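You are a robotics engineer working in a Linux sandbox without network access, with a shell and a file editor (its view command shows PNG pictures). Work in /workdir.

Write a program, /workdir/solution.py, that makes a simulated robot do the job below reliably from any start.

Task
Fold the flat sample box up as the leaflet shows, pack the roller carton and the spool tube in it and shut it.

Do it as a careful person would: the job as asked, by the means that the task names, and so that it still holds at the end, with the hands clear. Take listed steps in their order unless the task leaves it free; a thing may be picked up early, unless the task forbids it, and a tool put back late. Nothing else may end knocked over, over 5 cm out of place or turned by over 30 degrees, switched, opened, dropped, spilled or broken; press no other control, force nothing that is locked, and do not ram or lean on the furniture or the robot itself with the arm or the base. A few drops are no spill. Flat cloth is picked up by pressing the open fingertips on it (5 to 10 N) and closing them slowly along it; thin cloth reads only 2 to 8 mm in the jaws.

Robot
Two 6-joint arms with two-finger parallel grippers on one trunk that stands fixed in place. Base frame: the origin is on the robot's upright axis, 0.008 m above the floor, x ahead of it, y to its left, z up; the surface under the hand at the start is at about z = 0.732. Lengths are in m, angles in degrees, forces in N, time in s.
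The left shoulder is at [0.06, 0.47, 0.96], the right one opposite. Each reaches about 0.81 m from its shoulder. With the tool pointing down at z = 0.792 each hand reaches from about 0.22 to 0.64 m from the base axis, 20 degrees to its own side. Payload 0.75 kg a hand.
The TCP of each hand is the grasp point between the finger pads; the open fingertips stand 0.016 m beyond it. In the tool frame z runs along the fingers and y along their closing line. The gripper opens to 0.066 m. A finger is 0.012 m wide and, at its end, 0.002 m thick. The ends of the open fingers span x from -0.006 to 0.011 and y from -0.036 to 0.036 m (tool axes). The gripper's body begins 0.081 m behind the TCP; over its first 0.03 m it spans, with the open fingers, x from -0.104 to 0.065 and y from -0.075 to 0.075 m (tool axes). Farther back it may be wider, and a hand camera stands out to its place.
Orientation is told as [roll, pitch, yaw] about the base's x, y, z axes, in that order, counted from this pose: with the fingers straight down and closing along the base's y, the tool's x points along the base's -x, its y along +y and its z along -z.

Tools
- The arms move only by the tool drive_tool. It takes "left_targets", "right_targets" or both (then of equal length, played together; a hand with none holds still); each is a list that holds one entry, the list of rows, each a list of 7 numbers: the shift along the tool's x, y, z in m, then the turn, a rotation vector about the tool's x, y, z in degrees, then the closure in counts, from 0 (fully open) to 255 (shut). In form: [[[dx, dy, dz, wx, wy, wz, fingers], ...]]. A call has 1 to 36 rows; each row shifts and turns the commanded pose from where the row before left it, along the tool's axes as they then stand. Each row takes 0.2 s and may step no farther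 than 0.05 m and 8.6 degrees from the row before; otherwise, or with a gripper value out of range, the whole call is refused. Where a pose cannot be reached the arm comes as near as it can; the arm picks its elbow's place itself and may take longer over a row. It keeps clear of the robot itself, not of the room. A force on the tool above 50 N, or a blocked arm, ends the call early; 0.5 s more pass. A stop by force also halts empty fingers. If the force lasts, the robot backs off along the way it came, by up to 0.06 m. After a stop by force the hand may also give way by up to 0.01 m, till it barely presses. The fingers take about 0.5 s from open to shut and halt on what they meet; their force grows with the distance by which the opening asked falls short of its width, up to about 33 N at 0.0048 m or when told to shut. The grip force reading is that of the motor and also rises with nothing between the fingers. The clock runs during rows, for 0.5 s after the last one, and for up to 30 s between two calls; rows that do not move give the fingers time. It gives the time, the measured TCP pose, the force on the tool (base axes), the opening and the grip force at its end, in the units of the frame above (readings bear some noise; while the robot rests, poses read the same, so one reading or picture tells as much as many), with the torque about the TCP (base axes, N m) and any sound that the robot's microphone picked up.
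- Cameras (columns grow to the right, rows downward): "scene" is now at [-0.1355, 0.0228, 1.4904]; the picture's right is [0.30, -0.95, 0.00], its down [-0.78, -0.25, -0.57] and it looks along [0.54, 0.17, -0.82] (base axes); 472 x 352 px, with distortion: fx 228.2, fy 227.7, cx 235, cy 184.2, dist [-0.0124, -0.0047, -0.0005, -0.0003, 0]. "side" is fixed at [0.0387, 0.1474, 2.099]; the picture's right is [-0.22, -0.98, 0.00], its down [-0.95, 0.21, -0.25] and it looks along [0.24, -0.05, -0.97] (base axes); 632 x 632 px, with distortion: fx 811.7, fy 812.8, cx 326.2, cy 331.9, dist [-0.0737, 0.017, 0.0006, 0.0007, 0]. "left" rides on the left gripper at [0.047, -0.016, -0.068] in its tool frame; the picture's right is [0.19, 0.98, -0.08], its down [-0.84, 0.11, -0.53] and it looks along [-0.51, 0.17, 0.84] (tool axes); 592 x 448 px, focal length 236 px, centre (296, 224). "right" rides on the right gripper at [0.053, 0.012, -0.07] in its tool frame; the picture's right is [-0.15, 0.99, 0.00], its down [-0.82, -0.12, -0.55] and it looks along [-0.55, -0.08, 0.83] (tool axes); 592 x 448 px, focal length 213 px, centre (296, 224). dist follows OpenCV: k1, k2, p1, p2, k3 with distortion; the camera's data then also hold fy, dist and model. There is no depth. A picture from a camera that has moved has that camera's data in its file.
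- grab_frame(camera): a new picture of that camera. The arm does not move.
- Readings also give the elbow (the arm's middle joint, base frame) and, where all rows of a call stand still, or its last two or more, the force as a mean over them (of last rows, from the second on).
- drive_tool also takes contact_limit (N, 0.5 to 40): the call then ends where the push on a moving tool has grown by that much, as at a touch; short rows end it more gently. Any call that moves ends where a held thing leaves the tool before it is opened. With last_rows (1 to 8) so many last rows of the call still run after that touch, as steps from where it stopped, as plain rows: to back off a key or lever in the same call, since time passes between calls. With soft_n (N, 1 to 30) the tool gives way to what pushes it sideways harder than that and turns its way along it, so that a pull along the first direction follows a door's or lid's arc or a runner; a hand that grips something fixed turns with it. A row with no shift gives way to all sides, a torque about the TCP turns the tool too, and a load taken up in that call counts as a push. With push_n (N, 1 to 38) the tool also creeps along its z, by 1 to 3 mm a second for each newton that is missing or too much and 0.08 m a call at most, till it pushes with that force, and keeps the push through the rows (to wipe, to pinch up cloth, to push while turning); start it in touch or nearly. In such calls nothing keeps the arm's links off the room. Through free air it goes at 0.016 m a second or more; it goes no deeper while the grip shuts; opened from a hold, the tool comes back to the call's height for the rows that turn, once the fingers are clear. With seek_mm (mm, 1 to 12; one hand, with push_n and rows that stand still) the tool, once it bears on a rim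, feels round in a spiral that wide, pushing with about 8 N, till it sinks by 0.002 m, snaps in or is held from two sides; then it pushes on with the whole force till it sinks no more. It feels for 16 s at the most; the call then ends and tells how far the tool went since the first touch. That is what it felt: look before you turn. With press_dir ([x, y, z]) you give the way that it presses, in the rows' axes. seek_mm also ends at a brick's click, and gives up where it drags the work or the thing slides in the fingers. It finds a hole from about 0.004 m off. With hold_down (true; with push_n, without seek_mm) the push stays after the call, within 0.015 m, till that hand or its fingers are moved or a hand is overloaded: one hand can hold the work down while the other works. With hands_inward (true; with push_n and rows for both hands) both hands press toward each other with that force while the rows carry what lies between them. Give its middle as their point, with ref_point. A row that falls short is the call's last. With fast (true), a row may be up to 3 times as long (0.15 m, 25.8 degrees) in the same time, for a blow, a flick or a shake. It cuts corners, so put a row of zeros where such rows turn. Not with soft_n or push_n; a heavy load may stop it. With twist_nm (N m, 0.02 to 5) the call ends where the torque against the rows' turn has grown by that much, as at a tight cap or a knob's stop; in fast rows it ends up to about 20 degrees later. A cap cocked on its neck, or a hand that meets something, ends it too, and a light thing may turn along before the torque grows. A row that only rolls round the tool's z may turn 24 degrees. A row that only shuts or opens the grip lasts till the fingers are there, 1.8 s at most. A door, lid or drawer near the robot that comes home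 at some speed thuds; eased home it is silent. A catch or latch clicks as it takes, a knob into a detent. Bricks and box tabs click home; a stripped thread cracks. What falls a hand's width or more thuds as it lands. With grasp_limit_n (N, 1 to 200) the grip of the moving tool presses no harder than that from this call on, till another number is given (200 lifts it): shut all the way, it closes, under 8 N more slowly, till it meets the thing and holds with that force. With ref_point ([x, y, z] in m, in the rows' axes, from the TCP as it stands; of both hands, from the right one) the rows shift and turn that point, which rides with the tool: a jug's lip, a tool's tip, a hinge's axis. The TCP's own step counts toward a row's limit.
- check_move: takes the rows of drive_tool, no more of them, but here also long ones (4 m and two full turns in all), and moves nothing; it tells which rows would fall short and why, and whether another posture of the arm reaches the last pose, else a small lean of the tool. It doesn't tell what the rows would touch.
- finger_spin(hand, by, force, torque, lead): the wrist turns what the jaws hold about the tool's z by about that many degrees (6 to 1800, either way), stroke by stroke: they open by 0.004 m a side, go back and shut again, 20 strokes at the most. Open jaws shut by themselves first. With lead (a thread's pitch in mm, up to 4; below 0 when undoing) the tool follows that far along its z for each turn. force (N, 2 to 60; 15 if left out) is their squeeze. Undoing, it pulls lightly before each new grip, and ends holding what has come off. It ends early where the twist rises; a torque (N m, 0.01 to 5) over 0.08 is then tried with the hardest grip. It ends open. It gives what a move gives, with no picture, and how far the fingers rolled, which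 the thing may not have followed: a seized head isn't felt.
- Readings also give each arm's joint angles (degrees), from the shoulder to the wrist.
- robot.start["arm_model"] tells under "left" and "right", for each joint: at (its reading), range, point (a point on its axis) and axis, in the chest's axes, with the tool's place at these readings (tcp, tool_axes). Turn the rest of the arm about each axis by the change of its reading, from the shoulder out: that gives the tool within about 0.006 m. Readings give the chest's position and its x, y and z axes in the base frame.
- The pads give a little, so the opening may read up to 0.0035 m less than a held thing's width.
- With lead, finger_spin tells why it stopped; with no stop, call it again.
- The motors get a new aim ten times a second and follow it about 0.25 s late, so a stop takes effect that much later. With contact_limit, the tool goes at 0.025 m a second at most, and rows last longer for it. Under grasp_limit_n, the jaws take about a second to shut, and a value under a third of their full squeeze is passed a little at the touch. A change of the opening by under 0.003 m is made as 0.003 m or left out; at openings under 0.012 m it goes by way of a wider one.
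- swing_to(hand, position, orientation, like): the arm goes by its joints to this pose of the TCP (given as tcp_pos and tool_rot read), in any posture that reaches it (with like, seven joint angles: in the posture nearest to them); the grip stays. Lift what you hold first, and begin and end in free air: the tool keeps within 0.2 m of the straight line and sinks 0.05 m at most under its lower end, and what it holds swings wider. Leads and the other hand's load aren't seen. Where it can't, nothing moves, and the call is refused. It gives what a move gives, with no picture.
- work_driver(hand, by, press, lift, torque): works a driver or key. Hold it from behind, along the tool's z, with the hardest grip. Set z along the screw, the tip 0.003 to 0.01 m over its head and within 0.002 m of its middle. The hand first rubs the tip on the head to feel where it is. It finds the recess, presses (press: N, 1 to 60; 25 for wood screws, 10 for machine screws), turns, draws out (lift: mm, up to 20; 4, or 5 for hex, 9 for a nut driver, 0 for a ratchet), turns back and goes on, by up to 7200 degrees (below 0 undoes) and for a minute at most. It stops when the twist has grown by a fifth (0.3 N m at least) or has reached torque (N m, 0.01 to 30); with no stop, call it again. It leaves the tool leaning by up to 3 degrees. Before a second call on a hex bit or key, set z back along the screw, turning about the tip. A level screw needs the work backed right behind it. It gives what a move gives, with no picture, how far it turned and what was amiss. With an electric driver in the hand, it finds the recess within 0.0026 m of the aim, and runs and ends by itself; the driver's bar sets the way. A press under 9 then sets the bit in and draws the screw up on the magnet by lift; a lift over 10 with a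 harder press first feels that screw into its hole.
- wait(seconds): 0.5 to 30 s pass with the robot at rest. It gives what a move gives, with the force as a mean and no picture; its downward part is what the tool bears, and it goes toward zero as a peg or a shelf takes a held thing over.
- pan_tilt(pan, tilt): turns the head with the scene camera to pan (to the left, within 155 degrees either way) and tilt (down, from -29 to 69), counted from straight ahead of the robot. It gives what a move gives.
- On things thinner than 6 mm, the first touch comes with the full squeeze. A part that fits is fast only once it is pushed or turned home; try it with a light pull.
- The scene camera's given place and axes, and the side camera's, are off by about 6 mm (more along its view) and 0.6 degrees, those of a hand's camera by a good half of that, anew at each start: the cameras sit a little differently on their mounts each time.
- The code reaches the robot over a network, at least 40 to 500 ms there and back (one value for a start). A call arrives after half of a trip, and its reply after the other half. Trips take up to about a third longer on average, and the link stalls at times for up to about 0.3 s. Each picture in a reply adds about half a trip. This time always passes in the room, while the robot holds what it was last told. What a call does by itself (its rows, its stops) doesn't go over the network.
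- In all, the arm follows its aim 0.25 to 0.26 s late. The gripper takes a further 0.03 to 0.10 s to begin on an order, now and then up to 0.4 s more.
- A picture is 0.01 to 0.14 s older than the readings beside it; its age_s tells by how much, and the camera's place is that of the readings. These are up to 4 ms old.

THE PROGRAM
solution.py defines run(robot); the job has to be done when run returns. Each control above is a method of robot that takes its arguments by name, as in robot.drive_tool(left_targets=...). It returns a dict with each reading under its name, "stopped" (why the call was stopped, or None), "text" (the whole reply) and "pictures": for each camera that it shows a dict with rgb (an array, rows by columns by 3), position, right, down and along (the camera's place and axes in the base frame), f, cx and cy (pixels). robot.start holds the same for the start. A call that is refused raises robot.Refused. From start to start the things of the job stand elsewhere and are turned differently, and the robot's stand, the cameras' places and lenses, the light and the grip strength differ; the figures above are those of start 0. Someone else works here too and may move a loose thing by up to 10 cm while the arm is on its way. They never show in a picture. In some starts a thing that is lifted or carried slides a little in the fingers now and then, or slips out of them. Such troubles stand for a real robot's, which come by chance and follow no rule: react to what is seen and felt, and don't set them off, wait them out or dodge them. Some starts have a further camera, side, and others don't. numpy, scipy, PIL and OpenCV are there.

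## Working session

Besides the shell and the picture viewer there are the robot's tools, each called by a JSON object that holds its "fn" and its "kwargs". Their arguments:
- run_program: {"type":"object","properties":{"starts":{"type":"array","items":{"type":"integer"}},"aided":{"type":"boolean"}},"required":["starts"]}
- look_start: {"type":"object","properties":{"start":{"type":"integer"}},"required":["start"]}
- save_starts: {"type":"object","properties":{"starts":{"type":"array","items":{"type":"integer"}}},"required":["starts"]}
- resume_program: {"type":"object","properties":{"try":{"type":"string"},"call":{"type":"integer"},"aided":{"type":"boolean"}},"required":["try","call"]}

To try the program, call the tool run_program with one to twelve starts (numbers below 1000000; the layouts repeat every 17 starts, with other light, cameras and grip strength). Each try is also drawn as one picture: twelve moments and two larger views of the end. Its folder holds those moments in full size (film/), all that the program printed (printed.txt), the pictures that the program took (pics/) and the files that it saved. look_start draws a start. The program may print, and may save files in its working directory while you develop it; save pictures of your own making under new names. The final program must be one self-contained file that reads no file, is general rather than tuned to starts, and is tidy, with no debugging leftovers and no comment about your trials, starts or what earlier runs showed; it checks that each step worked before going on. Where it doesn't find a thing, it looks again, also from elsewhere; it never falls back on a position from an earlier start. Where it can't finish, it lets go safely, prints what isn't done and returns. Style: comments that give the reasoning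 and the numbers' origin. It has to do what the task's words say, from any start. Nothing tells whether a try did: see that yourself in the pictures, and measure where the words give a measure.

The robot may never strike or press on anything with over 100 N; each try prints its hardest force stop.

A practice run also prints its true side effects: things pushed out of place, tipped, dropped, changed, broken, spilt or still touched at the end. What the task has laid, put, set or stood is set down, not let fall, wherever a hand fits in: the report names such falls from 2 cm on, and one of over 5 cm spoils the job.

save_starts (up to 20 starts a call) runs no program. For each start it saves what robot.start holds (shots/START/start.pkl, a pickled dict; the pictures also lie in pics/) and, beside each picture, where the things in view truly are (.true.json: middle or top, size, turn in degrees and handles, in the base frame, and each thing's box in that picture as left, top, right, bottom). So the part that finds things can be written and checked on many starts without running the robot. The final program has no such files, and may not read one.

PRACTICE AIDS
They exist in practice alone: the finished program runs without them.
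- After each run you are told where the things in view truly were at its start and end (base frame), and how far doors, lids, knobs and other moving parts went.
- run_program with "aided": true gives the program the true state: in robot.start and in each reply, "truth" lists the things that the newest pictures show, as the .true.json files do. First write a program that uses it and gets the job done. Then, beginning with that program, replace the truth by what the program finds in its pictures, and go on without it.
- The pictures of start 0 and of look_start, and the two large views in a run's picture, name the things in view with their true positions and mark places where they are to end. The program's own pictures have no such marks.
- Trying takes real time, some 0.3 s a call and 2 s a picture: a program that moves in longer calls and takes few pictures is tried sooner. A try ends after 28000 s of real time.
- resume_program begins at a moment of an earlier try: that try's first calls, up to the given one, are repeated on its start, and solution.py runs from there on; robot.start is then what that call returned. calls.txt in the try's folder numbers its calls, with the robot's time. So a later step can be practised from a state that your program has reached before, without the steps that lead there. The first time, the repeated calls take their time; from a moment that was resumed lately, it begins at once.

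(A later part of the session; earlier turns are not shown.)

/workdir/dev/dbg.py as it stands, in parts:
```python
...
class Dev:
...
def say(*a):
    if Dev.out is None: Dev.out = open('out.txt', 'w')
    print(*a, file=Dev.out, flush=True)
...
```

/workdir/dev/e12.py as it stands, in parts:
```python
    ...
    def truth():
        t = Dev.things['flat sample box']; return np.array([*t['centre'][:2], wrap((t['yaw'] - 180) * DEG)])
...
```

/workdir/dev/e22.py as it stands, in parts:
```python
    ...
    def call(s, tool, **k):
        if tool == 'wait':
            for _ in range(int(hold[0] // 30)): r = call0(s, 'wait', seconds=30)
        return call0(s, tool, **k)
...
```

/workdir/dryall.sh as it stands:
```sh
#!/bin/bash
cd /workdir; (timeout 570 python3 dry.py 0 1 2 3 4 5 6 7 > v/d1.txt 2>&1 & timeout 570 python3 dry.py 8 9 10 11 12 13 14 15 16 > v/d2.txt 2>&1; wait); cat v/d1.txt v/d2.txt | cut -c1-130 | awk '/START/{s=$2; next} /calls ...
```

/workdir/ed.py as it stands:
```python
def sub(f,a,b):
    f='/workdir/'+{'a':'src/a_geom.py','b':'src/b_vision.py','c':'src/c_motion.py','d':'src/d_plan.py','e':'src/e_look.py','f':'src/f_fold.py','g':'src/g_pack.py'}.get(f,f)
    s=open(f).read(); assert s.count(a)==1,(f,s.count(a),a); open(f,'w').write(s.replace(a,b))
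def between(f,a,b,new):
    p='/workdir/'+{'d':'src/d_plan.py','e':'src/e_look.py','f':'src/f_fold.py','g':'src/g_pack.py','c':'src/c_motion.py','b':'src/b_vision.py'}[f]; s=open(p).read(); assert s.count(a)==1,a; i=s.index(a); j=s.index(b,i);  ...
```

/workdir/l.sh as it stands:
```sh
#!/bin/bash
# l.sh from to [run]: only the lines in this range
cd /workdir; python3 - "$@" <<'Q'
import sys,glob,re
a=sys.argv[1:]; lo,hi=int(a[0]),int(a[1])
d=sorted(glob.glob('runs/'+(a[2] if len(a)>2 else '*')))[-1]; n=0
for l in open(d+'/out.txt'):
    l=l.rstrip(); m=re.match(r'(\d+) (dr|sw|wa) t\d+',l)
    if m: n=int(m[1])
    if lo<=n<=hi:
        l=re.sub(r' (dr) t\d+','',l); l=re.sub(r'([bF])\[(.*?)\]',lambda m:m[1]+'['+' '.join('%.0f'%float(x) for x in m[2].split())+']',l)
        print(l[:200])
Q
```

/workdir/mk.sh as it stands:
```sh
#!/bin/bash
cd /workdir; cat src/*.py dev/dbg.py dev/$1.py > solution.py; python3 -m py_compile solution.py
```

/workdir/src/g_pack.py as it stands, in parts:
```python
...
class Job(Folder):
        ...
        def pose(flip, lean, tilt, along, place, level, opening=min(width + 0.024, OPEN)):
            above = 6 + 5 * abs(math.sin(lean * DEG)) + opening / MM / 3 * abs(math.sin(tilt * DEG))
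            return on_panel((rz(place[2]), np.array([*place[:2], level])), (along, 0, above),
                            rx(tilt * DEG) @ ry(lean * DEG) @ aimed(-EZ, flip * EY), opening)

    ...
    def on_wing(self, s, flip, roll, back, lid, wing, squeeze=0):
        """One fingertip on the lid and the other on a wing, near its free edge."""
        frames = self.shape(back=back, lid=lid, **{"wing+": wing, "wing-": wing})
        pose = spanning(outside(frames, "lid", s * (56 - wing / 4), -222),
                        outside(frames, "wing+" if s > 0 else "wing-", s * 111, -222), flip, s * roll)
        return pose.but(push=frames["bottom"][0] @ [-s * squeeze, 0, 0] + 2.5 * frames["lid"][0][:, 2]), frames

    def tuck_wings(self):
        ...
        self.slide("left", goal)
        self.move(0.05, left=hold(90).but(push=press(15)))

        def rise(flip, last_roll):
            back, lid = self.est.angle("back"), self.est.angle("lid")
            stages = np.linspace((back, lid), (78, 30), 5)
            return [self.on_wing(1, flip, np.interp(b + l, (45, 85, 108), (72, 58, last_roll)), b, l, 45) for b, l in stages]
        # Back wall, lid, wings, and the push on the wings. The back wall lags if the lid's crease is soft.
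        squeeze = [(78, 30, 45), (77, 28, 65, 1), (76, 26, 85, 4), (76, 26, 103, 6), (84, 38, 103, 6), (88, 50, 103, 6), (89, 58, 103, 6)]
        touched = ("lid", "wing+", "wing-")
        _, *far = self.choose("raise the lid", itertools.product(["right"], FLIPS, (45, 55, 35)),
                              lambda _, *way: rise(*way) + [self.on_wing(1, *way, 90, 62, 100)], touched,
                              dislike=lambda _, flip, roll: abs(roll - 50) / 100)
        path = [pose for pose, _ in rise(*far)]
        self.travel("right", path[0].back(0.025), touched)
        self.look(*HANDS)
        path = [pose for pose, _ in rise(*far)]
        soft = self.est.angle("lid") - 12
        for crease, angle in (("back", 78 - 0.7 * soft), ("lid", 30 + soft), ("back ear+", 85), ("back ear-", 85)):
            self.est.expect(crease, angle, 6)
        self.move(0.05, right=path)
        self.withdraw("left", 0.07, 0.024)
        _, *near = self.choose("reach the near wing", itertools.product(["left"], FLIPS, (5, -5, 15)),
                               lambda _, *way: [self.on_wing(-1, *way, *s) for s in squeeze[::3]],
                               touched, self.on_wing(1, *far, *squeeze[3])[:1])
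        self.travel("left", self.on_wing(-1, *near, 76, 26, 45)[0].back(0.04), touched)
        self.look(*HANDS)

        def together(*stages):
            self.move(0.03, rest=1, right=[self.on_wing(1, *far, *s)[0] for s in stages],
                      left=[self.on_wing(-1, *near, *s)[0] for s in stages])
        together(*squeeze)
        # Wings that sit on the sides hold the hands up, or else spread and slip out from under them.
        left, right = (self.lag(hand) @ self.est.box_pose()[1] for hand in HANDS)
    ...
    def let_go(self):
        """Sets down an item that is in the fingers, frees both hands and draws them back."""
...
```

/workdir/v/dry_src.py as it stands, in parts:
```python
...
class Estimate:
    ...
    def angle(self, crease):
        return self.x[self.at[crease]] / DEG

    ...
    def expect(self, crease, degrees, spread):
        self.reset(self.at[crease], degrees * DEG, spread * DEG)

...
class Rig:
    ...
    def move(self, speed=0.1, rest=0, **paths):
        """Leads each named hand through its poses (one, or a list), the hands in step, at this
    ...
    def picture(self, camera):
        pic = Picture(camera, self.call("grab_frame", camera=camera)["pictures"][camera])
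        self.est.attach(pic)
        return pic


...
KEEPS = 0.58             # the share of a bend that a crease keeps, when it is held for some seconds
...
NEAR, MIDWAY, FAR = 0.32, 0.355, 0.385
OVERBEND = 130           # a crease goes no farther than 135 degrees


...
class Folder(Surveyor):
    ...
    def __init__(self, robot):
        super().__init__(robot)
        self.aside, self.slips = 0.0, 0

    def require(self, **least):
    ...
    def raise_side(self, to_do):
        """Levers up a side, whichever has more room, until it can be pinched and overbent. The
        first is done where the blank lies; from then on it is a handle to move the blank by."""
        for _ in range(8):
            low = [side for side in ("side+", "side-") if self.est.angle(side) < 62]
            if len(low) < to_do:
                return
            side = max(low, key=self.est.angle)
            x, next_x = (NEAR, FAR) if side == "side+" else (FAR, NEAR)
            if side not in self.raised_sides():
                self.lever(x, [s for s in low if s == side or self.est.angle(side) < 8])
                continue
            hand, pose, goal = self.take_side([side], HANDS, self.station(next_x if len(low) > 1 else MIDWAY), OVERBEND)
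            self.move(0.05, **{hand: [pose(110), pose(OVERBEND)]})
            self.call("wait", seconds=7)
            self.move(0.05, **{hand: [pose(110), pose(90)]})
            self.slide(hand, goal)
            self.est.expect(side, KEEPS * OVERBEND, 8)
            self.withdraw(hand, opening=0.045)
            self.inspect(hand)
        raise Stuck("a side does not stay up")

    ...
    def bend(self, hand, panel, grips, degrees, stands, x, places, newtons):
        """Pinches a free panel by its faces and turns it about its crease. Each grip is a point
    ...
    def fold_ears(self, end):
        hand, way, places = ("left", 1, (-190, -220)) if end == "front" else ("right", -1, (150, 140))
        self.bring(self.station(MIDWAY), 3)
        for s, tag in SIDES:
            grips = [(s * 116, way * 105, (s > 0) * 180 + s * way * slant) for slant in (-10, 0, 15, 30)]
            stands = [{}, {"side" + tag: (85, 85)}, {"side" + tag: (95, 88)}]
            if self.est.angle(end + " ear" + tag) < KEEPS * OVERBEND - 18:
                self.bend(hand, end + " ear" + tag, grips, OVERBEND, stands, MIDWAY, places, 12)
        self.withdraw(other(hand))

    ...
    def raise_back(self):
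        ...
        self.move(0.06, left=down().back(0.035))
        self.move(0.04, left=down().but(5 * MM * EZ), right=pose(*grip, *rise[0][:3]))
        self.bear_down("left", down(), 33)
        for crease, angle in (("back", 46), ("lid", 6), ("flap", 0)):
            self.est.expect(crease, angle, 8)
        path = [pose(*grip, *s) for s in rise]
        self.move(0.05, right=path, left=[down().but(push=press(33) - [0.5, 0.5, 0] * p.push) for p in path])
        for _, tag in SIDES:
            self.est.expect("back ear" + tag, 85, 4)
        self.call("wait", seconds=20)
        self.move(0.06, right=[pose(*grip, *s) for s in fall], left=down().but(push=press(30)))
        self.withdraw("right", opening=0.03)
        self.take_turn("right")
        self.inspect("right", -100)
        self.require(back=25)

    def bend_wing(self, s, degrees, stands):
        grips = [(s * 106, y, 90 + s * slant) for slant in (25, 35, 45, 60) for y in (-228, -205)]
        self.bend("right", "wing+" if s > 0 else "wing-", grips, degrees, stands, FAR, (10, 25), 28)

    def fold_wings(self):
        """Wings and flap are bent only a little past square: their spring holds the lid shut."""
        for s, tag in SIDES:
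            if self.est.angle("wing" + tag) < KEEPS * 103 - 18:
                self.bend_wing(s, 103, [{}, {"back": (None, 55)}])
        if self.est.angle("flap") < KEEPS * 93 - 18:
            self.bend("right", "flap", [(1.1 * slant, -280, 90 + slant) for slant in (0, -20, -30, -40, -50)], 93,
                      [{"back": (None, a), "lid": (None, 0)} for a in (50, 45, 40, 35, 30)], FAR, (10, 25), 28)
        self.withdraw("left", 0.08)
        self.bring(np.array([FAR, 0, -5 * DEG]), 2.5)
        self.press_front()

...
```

```bash
cd /workdir && cat dev/dbg.py; ./l.sh 150 165 050_start11 | cut -c1-260
```

```text
def overlay(est, pic, text='', scale=1):
    im = np.clip(255 * (pic.rgb[..., ::-1] / 255) ** 0.75, 0, 255).astype(np.uint8).copy()
    which, agree, on_card = getattr(est, 'agreed', (np.zeros(0, int), [], []))
    uv = pic.project(est.outline(pic, est.frames(), which)[0])
    if pic.camera not in HANDS:
        c = pic.project(est.box_pose()[0] + [0, 0, .03]); r = 0.3 * pic.focal[0] / np.linalg.norm(pic.eye - est.box_pose()[0]); k = 296 / r
        im = cv2.warpAffine(im, np.array([[k, 0, 296 - k * c[0]], [0, k, 224 - k * c[1]]]), (592, 448), flags=cv2.INTER_CUBIC); uv = (uv - c) * k + [296, 224]
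    for q, a, c in zip(uv, agree, on_card):
        cv2.circle(im, tuple(np.round(q * 4).astype(int)), 4, ((255, 255, 0) if c else (0, 255, 0)) if a else ((255, 0, 255) if c else (0, 0, 255)), -1, cv2.LINE_AA, 2)
    if pic.camera in HANDS: im = im[::-1, ::-1].copy()
    cv2.putText(im, text, (4, 18), 0, 0.6, (0, 255, 255), 2)
    return im


import pickle, os, sys, traceback
class Dev:
    more = False; log = []; calls = 0; out = None; n = 0; keys = None
def say(*a):
    if Dev.out is None: Dev.out = open('out.txt', 'w')
    print(*a, file=Dev.out, flush=True)
def f1(v, k=1): return '[' + ' '.join('%.1f' % (x * k) for x in v) + ']'
SHORT = {'left side': 'side+', 'right side': 'side-', 'left front ear': 'front ear+', 'right front ear': 'front ear-', 'left back ear': 'back ear+', 'right back ear': 'back ear-', 'front wall': 'front', 'wall top': 'top', 'inner wall': 'inner', 'back wall': 'back', 'lid': 'lid', 'lid flap': 'flap', 'left lid wing': 'wing+', 'right lid wing': 'wing-'}
def true_angles(r): return {SHORT[t['name'][16:]]: t['now'] for t in r.get('truth', []) if 'now' in t}
def truth_line(r):
    b = [t for t in r.get('truth', []) if t['name'] == 'flat sample box']
    a = ' '.join('%s=%.0f' % (k.replace('ront ear', 'e').replace('ack ear', 'e'), v) for k, v in sorted(true_angles(r).items()) if abs(v) >= 1)
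    return ('box %s %.0f t%.0f ' % (f1(b[0]['centre'], 1000).replace('.0', ''), (b[0]['yaw'] + 360) % 360 - 180, b[0]['tilt']) if b else '') + a
def short(k): return k.replace('ront ear', 'e').replace('ack ear', 'e')
_call = Rig.call
def dev_call(self, tool, **kw):
    try: r = _call(self, tool, **kw)
    except self.robot.Refused as e:
        Dev.calls += Dev.count_refused; say('REFUSED', tool, str(e)[:200]); raise
    Dev.calls += 1
    Dev.log.append((Dev.calls, tool, {h: (a.command.copy(), a.wanted.copy(), a.way.copy()) for h, a in self.arms.items()}, r, pickle.dumps(dev_pack(self)) if tool == 'grab_frame' else None))
    Dev.truth = {**Dev.truth, **true_angles(r)}
    for t in r.get('truth', []):
        if 'centre' in t: Dev.things[t['name']] = t
    if tool in ('drive_tool', 'swing_to', 'wait'):
        s = '%d %s t%.0f' % (Dev.calls, tool[:2], r['t'])
        for h in HANDS:
            if h + '_targets' in kw or kw.get('hand') == h:
                o, R = self.est.box_pose()
                s += ' %s b%s e%s F%s w%.1f' % (h[0].upper(), f1((self.tip(h) - o) @ R, 1000), f1((self.tip(h) - self.aim(h).tip) @ R, 1000), f1(r.get(h + '_mean force', r[h + '_force']) @ R), r[h + '_gripper_width'] * 1000)
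                if Dev.more: s += ' T%s g%.0f' % (f1(np.array(r[h + '_torque']) @ R, 10), r[h + '_grasp_force'])
        ex = {k: v for k, v in r.items() if v and not k.startswith(('left_', 'right_', 'left joints', 'right joints', 'chest', 'head')) and k not in ('t', 'text', 'truth', 'pictures', 'stops so far') and not k.startswith('stopped in')}
        if 'held thing' in str(ex.get('stopped')): s += ' LEFT' + ex.pop('stopped')[14:17]
        tl = truth_line(r)
        ta = {k: round(v) for k, v in true_angles(r).items()}; old = Dev.keys or ('', {}); bx = tl[:tl.find(' ', tl.find(' t') + 1)] if tl.startswith('box') else ''
        ch = ' '.join('%s=%d' % (short(k), v) for k, v in sorted(ta.items()) if abs(v - old[1].get(k, 0)) >= 3)
        num = lambda b: np.array([float(x) for x in re.findall(r'-?\d+', b)])
        if bx and old[0] and (abs(num(bx) - num(old[0])) < [3, 3, 2, 2, 2]).all(): bx = old[0]
        say(s, bx if bx != old[0] else '', ch, ex or ''); Dev.keys = (bx or old[0], {**old[1], **{k: v for k, v in ta.items() if abs(v - old[1].get(k, 0)) >= 3}})
    return r
Rig.call = dev_call; Dev.truth = {}; Dev.things = {}; Dev.count_refused = 0
_fit = Estimate.fit
def dev_fit(self, pic):
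    self.agreed = (np.zeros(0, int), [], [])
    f = _fit(self, pic)
    if Dev.calls:
        b = self.x[self.at['box']]; t = Dev.things.get('flat sample box')
        say('   fit', pic.camera, '%.2f' % f[0], f1(b[:3] - (t['centre'] if t else 0), 1000), '%.1f' % (wrap(b[5] - ((t['yaw'] - 180) * DEG if t else 0)) / DEG),
            ' '.join('%s=%.0f(%.0f)' % (short(c), self.angle(c), v) for c, v in sorted(Dev.truth.items()) if abs(self.angle(c) - v) > 4) if t else
            '| ' + ' '.join('%s=%.0f' % (short(c), self.angle(c)) for c in CREASES if abs(self.angle(c)) > 4))
        cv2.imwrite('o%03d_%s.jpg' % (pic.number, pic.camera), overlay(self, pic, '%d %s %.2f' % (pic.number, pic.camera, f[0])))
    return f
Estimate.fit = dev_fit
_picture = Rig.picture
def dev_picture(self, camera):
    pic = _picture(self, camera); pic.number = Dev.calls
    return pic
Rig.picture = dev_picture
_find_item = Surveyor.find_item
def dev_find_item(self, name, view):
    self.last = (0, 0); ok = _find_item(self, name, view); t = Dev.things.get(name); p = self.items.get(name, [np.zeros(3)])[0]
    say('  item', Dev.calls, name[:5], view.pic.camera, ok, '%.2f %.2f' % self.last, f1(p[:2] - (t['centre'][:2] if t else 0), 1000), '%.0f' % (wrap(2 * (p[2] - (t['yaw'] * DEG if t else 0))) / 2 / DEG))
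    pic = view.pic; im = np.clip(255 * (pic.rgb[..., ::-1] / 255) ** 0.75, 0, 255).astype(np.uint8).copy()
    if name in self.items: cv2.polylines(im, [cv2.convexHull(np.int32(pic.project(placed(item_corners(name), *self.items[name])).clip(-3000, 3000)))], True, (0, 255, 0) if ok else (0, 0, 255))
    im = cv2.resize(im[::-1, ::-1] if pic.camera in HANDS else im, (592, 448)); cv2.putText(im, '%d %s' % (pic.number, name), (4, 18), 0, 0.6, (0, 255, 255), 2)
    cv2.imwrite('o%03d_%s.jpg' % (pic.number, pic.camera), im)
    return ok
Surveyor.find_item = dev_find_item
CLASSES = ('Arm', 'Pose', 'Estimate', 'Job')
def dev_pack(o):
    if type(o).__name__ in CLASSES: return ('@', type(o).__name__, dev_pack({k: v for k, v in o.__dict__.items() if k != 'robot'}))
    if isinstance(o, dict): return {k: dev_pack(v) for k, v in o.items()}
    if isinstance(o, list): return [dev_pack(v) for v in o]
    return o
def dev_unpack(o):
    if isinstance(o, tuple) and len(o) == 3 and isinstance(o[0], str) and o[0] == '@':
        x = object.__new__(globals()[o[1]]); x.__dict__.update(dev_unpack(o[2])); return x
    if isinstance(o, dict): return {k: dev_unpack(v) for k, v in o.items()}
    if isinstance(o, list): return [dev_unpack(v) for v in o]
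    return o
def checkpoint(rig, name):
    r = rig.call('wait', seconds=0.5)
    pickle.dump((np.array(r['left_tcp_pos'] + r['right_tcp_pos'] + [r['t'] / 1000]), Dev.calls, name, dev_pack(rig), Dev.truth, Dev.things), open('/workdir/ck/%s_%d.pkl' % (os.path.basename(os.getcwd()), Dev.calls), 'wb'))
    say('CHECKPOINT', name, os.path.basename(os.getcwd()), Dev.calls, 't%.0f' % r['t'])
def restore(robot):
    import glob
    r = robot.start
    if r['t'] == 0: return Job(robot), 0
    k = np.array(r['left_tcp_pos'] + r['right_tcp_pos'] + [r['t'] / 1000])
    best = min((pickle.load(open(f, 'rb')) for f in sorted(glob.glob('/workdir/ck/*_%s_*.pkl' % os.path.basename(os.getcwd()).split('_')[1]))[::-1]), key=lambda c: np.linalg.norm(c[0] - k))
    rig = dev_unpack(best[3]); rig.robot = robot; rig.__dict__.setdefault('locked', ()); best[2] > 7 and not rig.locked and rig.set_locked(); Dev.calls = best[1]; Dev.truth, Dev.things = best[4:]; say('restored', best[1], best[2], '%.4f' % np.linalg.norm(best[0] - k))
    return rig, best[2]
def snap(rig, *cams):
    for c in cams:
        pic = rig.picture(c); rig.est.agreed = (np.zeros(0, int), [], [])
        cv2.imwrite('o%03d_%s.jpg' % (Dev.calls, c), overlay(rig.est, pic, '%d %s' % (Dev.calls, c)))
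_choose = Planner.choose
def dev_choose(self, what, options, path_of, touched=(), partner=(), dislike=None, limit=2.5):
    import time; t0 = time.process_time(); options = list(options)
    try: o = _choose(self, what, options, path_of, touched, partner, dislike, limit); bad = None
    except Stuck as e: o = _choose(self, what, options, path_of, touched, partner, dislike, 1e12); bad = e
    m = {}
    for p, f in path_of(*o):
        for n, v in self.margins(o[0], p, f, touched, partner): m[n] = min(m.get(n, 99), v)
    low = ' '.join('%s=%.0f' % nv for nv in m.items() if nv[1] < 15)
    if not what.startswith(('move the', 'look from')) or min(m.values()) < 5: say('  plan', what, *(x if isinstance(x, (str, tuple, dict, type(None))) else '%g' % round(float(x), 3) for x in o), '|', low, '%.0fs' % (time.process_time() - t0))
    if bad: raise bad
    return o
Planner.choose = dev_choose
_let_go = Job.let_go
def dev_let_go(self):
    e = sys.exc_info()
    if e[1]: say('MISHAP', Dev.calls, str(e[1])[:150], '@', '>'.join(f.name for f in traceback.extract_tb(e[2])[1:] if not f.name.startswith(('dev_', '<'))))
    Dev.mishaps += bool(e[1])
    if Dev.mishaps > Dev.allowed: raise SystemError('mishap')
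    _let_go(self)
Job.let_go = dev_let_go; Dev.mishaps = 0; Dev.allowed = 99; Dev.until = 99
def run(robot):
    job, at = restore(robot)
    try:
        for number, (name, step) in list(enumerate(job.steps()))[at:Dev.until]:
            say('STEP', number, name)
            mishap = job.attempt(step)
            if mishap: say('FAILED', mishap); print('FAILED', number); return
            checkpoint(job, number + 1)
        job.let_go(); say('DONE', Dev.mishaps); print('DONE')
    except Exception as e: say('EXC', traceback.format_exc()[-30 if isinstance(e, SystemError) else -700:]); print("EXC")
    finally: pickle.dump(Dev.log, open('log.pkl', 'wb'))
def restore_log(robot, name, call):
    """state at the picture that follows this call"""
    log = pickle.load(open('/workdir/runs/%s/log.pkl' % name, 'rb'))
    for e in log:
        if e[0] <= call:
            Dev.truth = {**Dev.truth, **true_angles(e[3])}
            for t in e[3].get('truth', []):
                if 'centre' in t: Dev.things[t['name']] = t
    rig = dev_unpack(pickle.loads([e for e in log if e[0] == call + 1][0][4])); rig.robot = robot; Dev.calls = call
    return rig
151 R b[105 -21 22] e[-0.8 0.2 1.0] F[-4 -4 1] w66.0
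   fit right 0.86 [2.0 3.2 0.1] -0.2 side-=66(71)
153 R b[105 -22 -0] e[-0.8 -0.7 0.0] F[-4 -3 11] w65.8
154 R b[106 -23 -0] e[2.3 -1.0 -0.1] F[6 5 2] w61.0
155 R b[104 -25 -0] e[-0.4 -3.4 -0.8] F[7 6 15] w60.2
156 R b[99 -26 9] e[-2.2 -4.7 -2.1] F[12 9 38] w55.5 box [363 -78 741] -5 t0 side+=28
157 R b[96 -29 16] e[0.2 -7.6 -3.2] F[5 3 25] w43.5 box [358 -78 741] -6 t0 side+=44
158 R b[101 -28 9] e[-0.1 -6.8 -2.2] F[-2 -6 12] w43.7  side+=14
159 R b[105 -21 16] e[-1.4 0.3 0.4] F[-3 -3 1] w66.0 box [348 -75 741] -5 t0
160 R b[93 -22 64] e[-0.4 -0.6 -0.6] F[4 3 -3] w66.0
161 R b[2 -53 208] e[-0.7 -0.6 -0.7] F[3 3 -0] w66.0
   fit right 0.24 [19.3 2.7 0.1] 0.5 side+=10(15) side-=66(71)
   fit scene 0.39 [16.6 3.2 0.1] 0.4 side+=-9(15) side-=64(71)
   fit right 0.82 [2.8 4.6 -0.0] -0.1 side-=66(71)
   fit scene 0.86 [2.4 4.7 -0.0] -0.2 side-=65(71)
   fit right 0.82 [2.3 4.5 0.0] -0.1 side-=65(71)
   fit scene 0.86 [1.9 4.5 0.0] -0.2 side-=65(71)
   fit right 0.82 [2.3 4.5 0.0] -0.1 side-=65(71)
   fit scene 0.86 [1.9 4.5 0.0] -0.3 side-=65(71)
   fit right 0.78 [2.1 4.8 0.0] -0.2 back=35(0) side-=65(71)
   fit scene 0.54 [2.0 4.6 0.0] -0.3 back=34(0) side-=65(71)
   fit right 0.82 [2.3 4.5 0.0] -0.1 side-=50(71)
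   fit scene 0.87 [2.5 4.4 0.0] -0.3 side-=61(71)
  plan take a side left 0.3 side- 1 40 -20 | reach=12 deck=-13 card=6 3s
MISHAP 163 there is no room to take a side @ second_side>raise_side>take_side>choose
164 R b[25 -68 276] e[-1.8 -0.2 -0.8] F[0 -0 -2] w66.0
165 sw t338 R b[25 -69 290] e[-2.2 -1.5 13.0] F[-2 -3 -1] w66.0
```

```bash
cd /workdir && cat > e1.py <<'EOF'
from ed import *
sub('f','''OVERBEND = 130           # a crease goes no farther than 135 degrees
''','''OVERBEND = 130           # degrees, so that a side or an ear stays at about 75
''')
sub('f','''        self.aside, self.slips = 0.0, 0
''','''        self.aside, self.slips, self.overbent = 0.0, 0, []
''')
sub('f','''if self.est.angle(side) < 62]''','''if self.est.angle(side) < (45 if side in self.overbent else 62)]''')
sub('f','''            self.move(0.05, **{hand: [pose(110), pose(90)]})
''','''            self.overbent.append(side)
            self.move(0.05, **{hand: [pose(110), pose(90)]})
''')
sub('f','''        hand, way, places = ("left", 1, (-190, -220)) if end == "front" else ("right", -1, (150, 140))
''','''        """The back ears are bent farther: if they stand short of square, the rising back wall
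        catches under their lower corners."""
        hand, way, places, degrees = ("left", 1, (-190, -220), OVERBEND) if end == "front" else ("right", -1, (150, 140), 145)
''')
sub('f','''            if self.est.angle(end + " ear" + tag) < KEEPS * OVERBEND - 18:
                self.bend(hand, end + " ear" + tag, grips, OVERBEND, stands, MIDWAY, places, 12)''','''            if self.est.angle(end + " ear" + tag) < KEEPS * degrees - 18:
                self.bend(hand, end + " ear" + tag, grips, degrees, stands, MIDWAY, places, 12)''')
sub('f','''self.est.expect("back ear" + tag, 85, 4)''','''self.est.expect("back ear" + tag, 87, 4)''')
sub('f','''            if self.est.angle("wing" + tag) < KEEPS * 103 - 18:
                self.bend_wing(s, 103, [{}, {"back": (None, 55)}])''','''            if self.est.angle("wing" + tag) < KEEPS * WING_BEND - 18:
                self.bend_wing(s, WING_BEND, [{}, {"back": (None, 55)}])''')
sub('f','''OVERBEND = 130 ''','''WING_BEND = 126
OVERBEND = 130 ''')
sub('g','''(72, 58, last_roll)), b, l, 45) for b, l in stages]''','''(72, 58, last_roll)), b, l, slack) for b, l in stages]''')
sub('g','''        def rise(flip, last_roll):''','''        slack = KEEPS * WING_BEND - 15        # the fingers come down outside the wings

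        def rise(flip, last_roll):''')
sub('g','''squeeze = [(78, 30, 45), (77, 28, 65, 1), (76, 26, 85, 4),''','''squeeze = [(78, 30, slack), (77, 28, 73, 1), (76, 26, 88, 4),''')
sub('g','''self.on_wing(-1, *near, 76, 26, 45)[0]''','''self.on_wing(-1, *near, 76, 26, slack)[0]''')
sub('g','''("back ear+", 85), ("back ear-", 85)''','''("back ear+", 87), ("back ear-", 87)''')
sub('dev/dbg.py','''        job.let_go(); say('DONE', Dev.mishaps); print('DONE')''','''        job.let_go(); job.call('wait', seconds=30); job.call('wait', seconds=30); job.picture('scene')
        say('DONE', Dev.mishaps, ' '.join('%s=%.0f' % (c, Dev.truth.get(c, 0)) for c in ('back', 'lid', 'flap', 'wing+', 'wing-', 'top', 'inner'))); print('DONE')''')
sub('dev/dbg.py','''rig.__dict__.setdefault('locked', ());''','''rig.__dict__.setdefault('locked', ()); rig.__dict__.setdefault('overbent', []);''')
EOF
python3 e1.py && ./mk.sh full && ./dryall.sh
```

```text
0:   6  take a side right 1 side+ -1 -20 -20 | other hand=-5 0s
0:   7  take a side right 1 side+ -1 -20 -20 | other hand=-2 0s
1:   6  take a side right 1 side+ -1 -20 -20 | other hand=-5 0s
1:   7  take a side right 1 side+ -1 -20 -20 | other hand=-2 0s
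2:   6  take a side right 1 side+ -1 -20 -20 | other hand=-5 0s
2:   7  take a side right 1 side+ -1 -20 -20 | other hand=-2 0s
2:   11 STUCK the spool tube does not lie flat in the box <lambda>>pack
3:   6  take a side right 1 side+ -1 -20 -20 | other hand=-5 0s
3:   7  take a side right 1 side+ -1 -20 -20 | other hand=-2 0s
4:   6  take a side right 1 side+ -1 -20 -20 | other hand=-5 0s
4:   7  take a side right 1 side+ -1 -20 -20 | other hand=-2 0s
5:   6  take a side right 1 side+ -1 -20 -20 | other hand=-5 0s
5:   7  take a side right 1 side+ -1 -20 -20 | other hand=-2 0s
5:   12  move the right hand right 0.09 0.08 | leaflet=-3 0s
6:   6  take a side right 1 side+ -1 -20 -20 | other hand=-5 0s
6:   7  take a side right 1 side+ -1 -20 -20 | other hand=-2 0s
7:   6  take a side right 1 side+ -1 -20 -20 | other hand=-5 0s
7:   7  take a side right 1 side+ -1 -20 -20 | other hand=-2 0s
8:   6  take a side right 1 side+ -1 -20 -20 | other hand=-5 0s
8:   7  take a side right 1 side+ -1 -20 -20 | other hand=-2 0s
9:   6  take a side right 1 side+ -1 -20 -20 | other hand=-5 0s
9:   7  take a side right 1 side+ -1 -20 -20 | other hand=-2 0s
10:   6  take a side right 1 side+ -1 -20 -20 | other hand=-5 0s
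10:   7  take a side right 1 side+ -1 -20 -20 | other hand=-2 0s
11:   1 NO ROOM carry the roller carton right (-1, 45, -10, 22) 41 3.142 | reach=-48 3s
11:   1  move the right hand right 0.15 0.08 | reach=-3 0s
11:   6  take a side right 1 side+ -1 -20 -20 | other hand=-5 0s
11:   7  take a side right 1 side+ -1 -20 -20 | other hand=-2 0s
12:   6  take a side right 1 side+ -1 -20 -20 | other hand=-5 0s
12:   7  take a side right 1 side+ -1 -20 -20 | other hand=-2 0s
13:   6  take a side right 1 side+ -1 -20 -20 | other hand=-5 0s
13:   7  take a side right 1 side+ -1 -20 -20 | other hand=-2 0s
14:   6  take a side right 1 side+ -1 -20 -20 | other hand=-5 0s
14:   7  take a side right 1 side+ -1 -20 -20 | other hand=-2 0s
15:   6  take a side right 1 side+ -1 -20 -20 | other hand=-5 0s
15:   7  take a side right 1 side+ -1 -20 -20 | other hand=-2 0s
16:   6  take a side right 1 side+ -1 -20 -20 | other hand=-5 0s
16:   7  take a side right 1 side+ -1 -20 -20 | other hand=-2 0s
```

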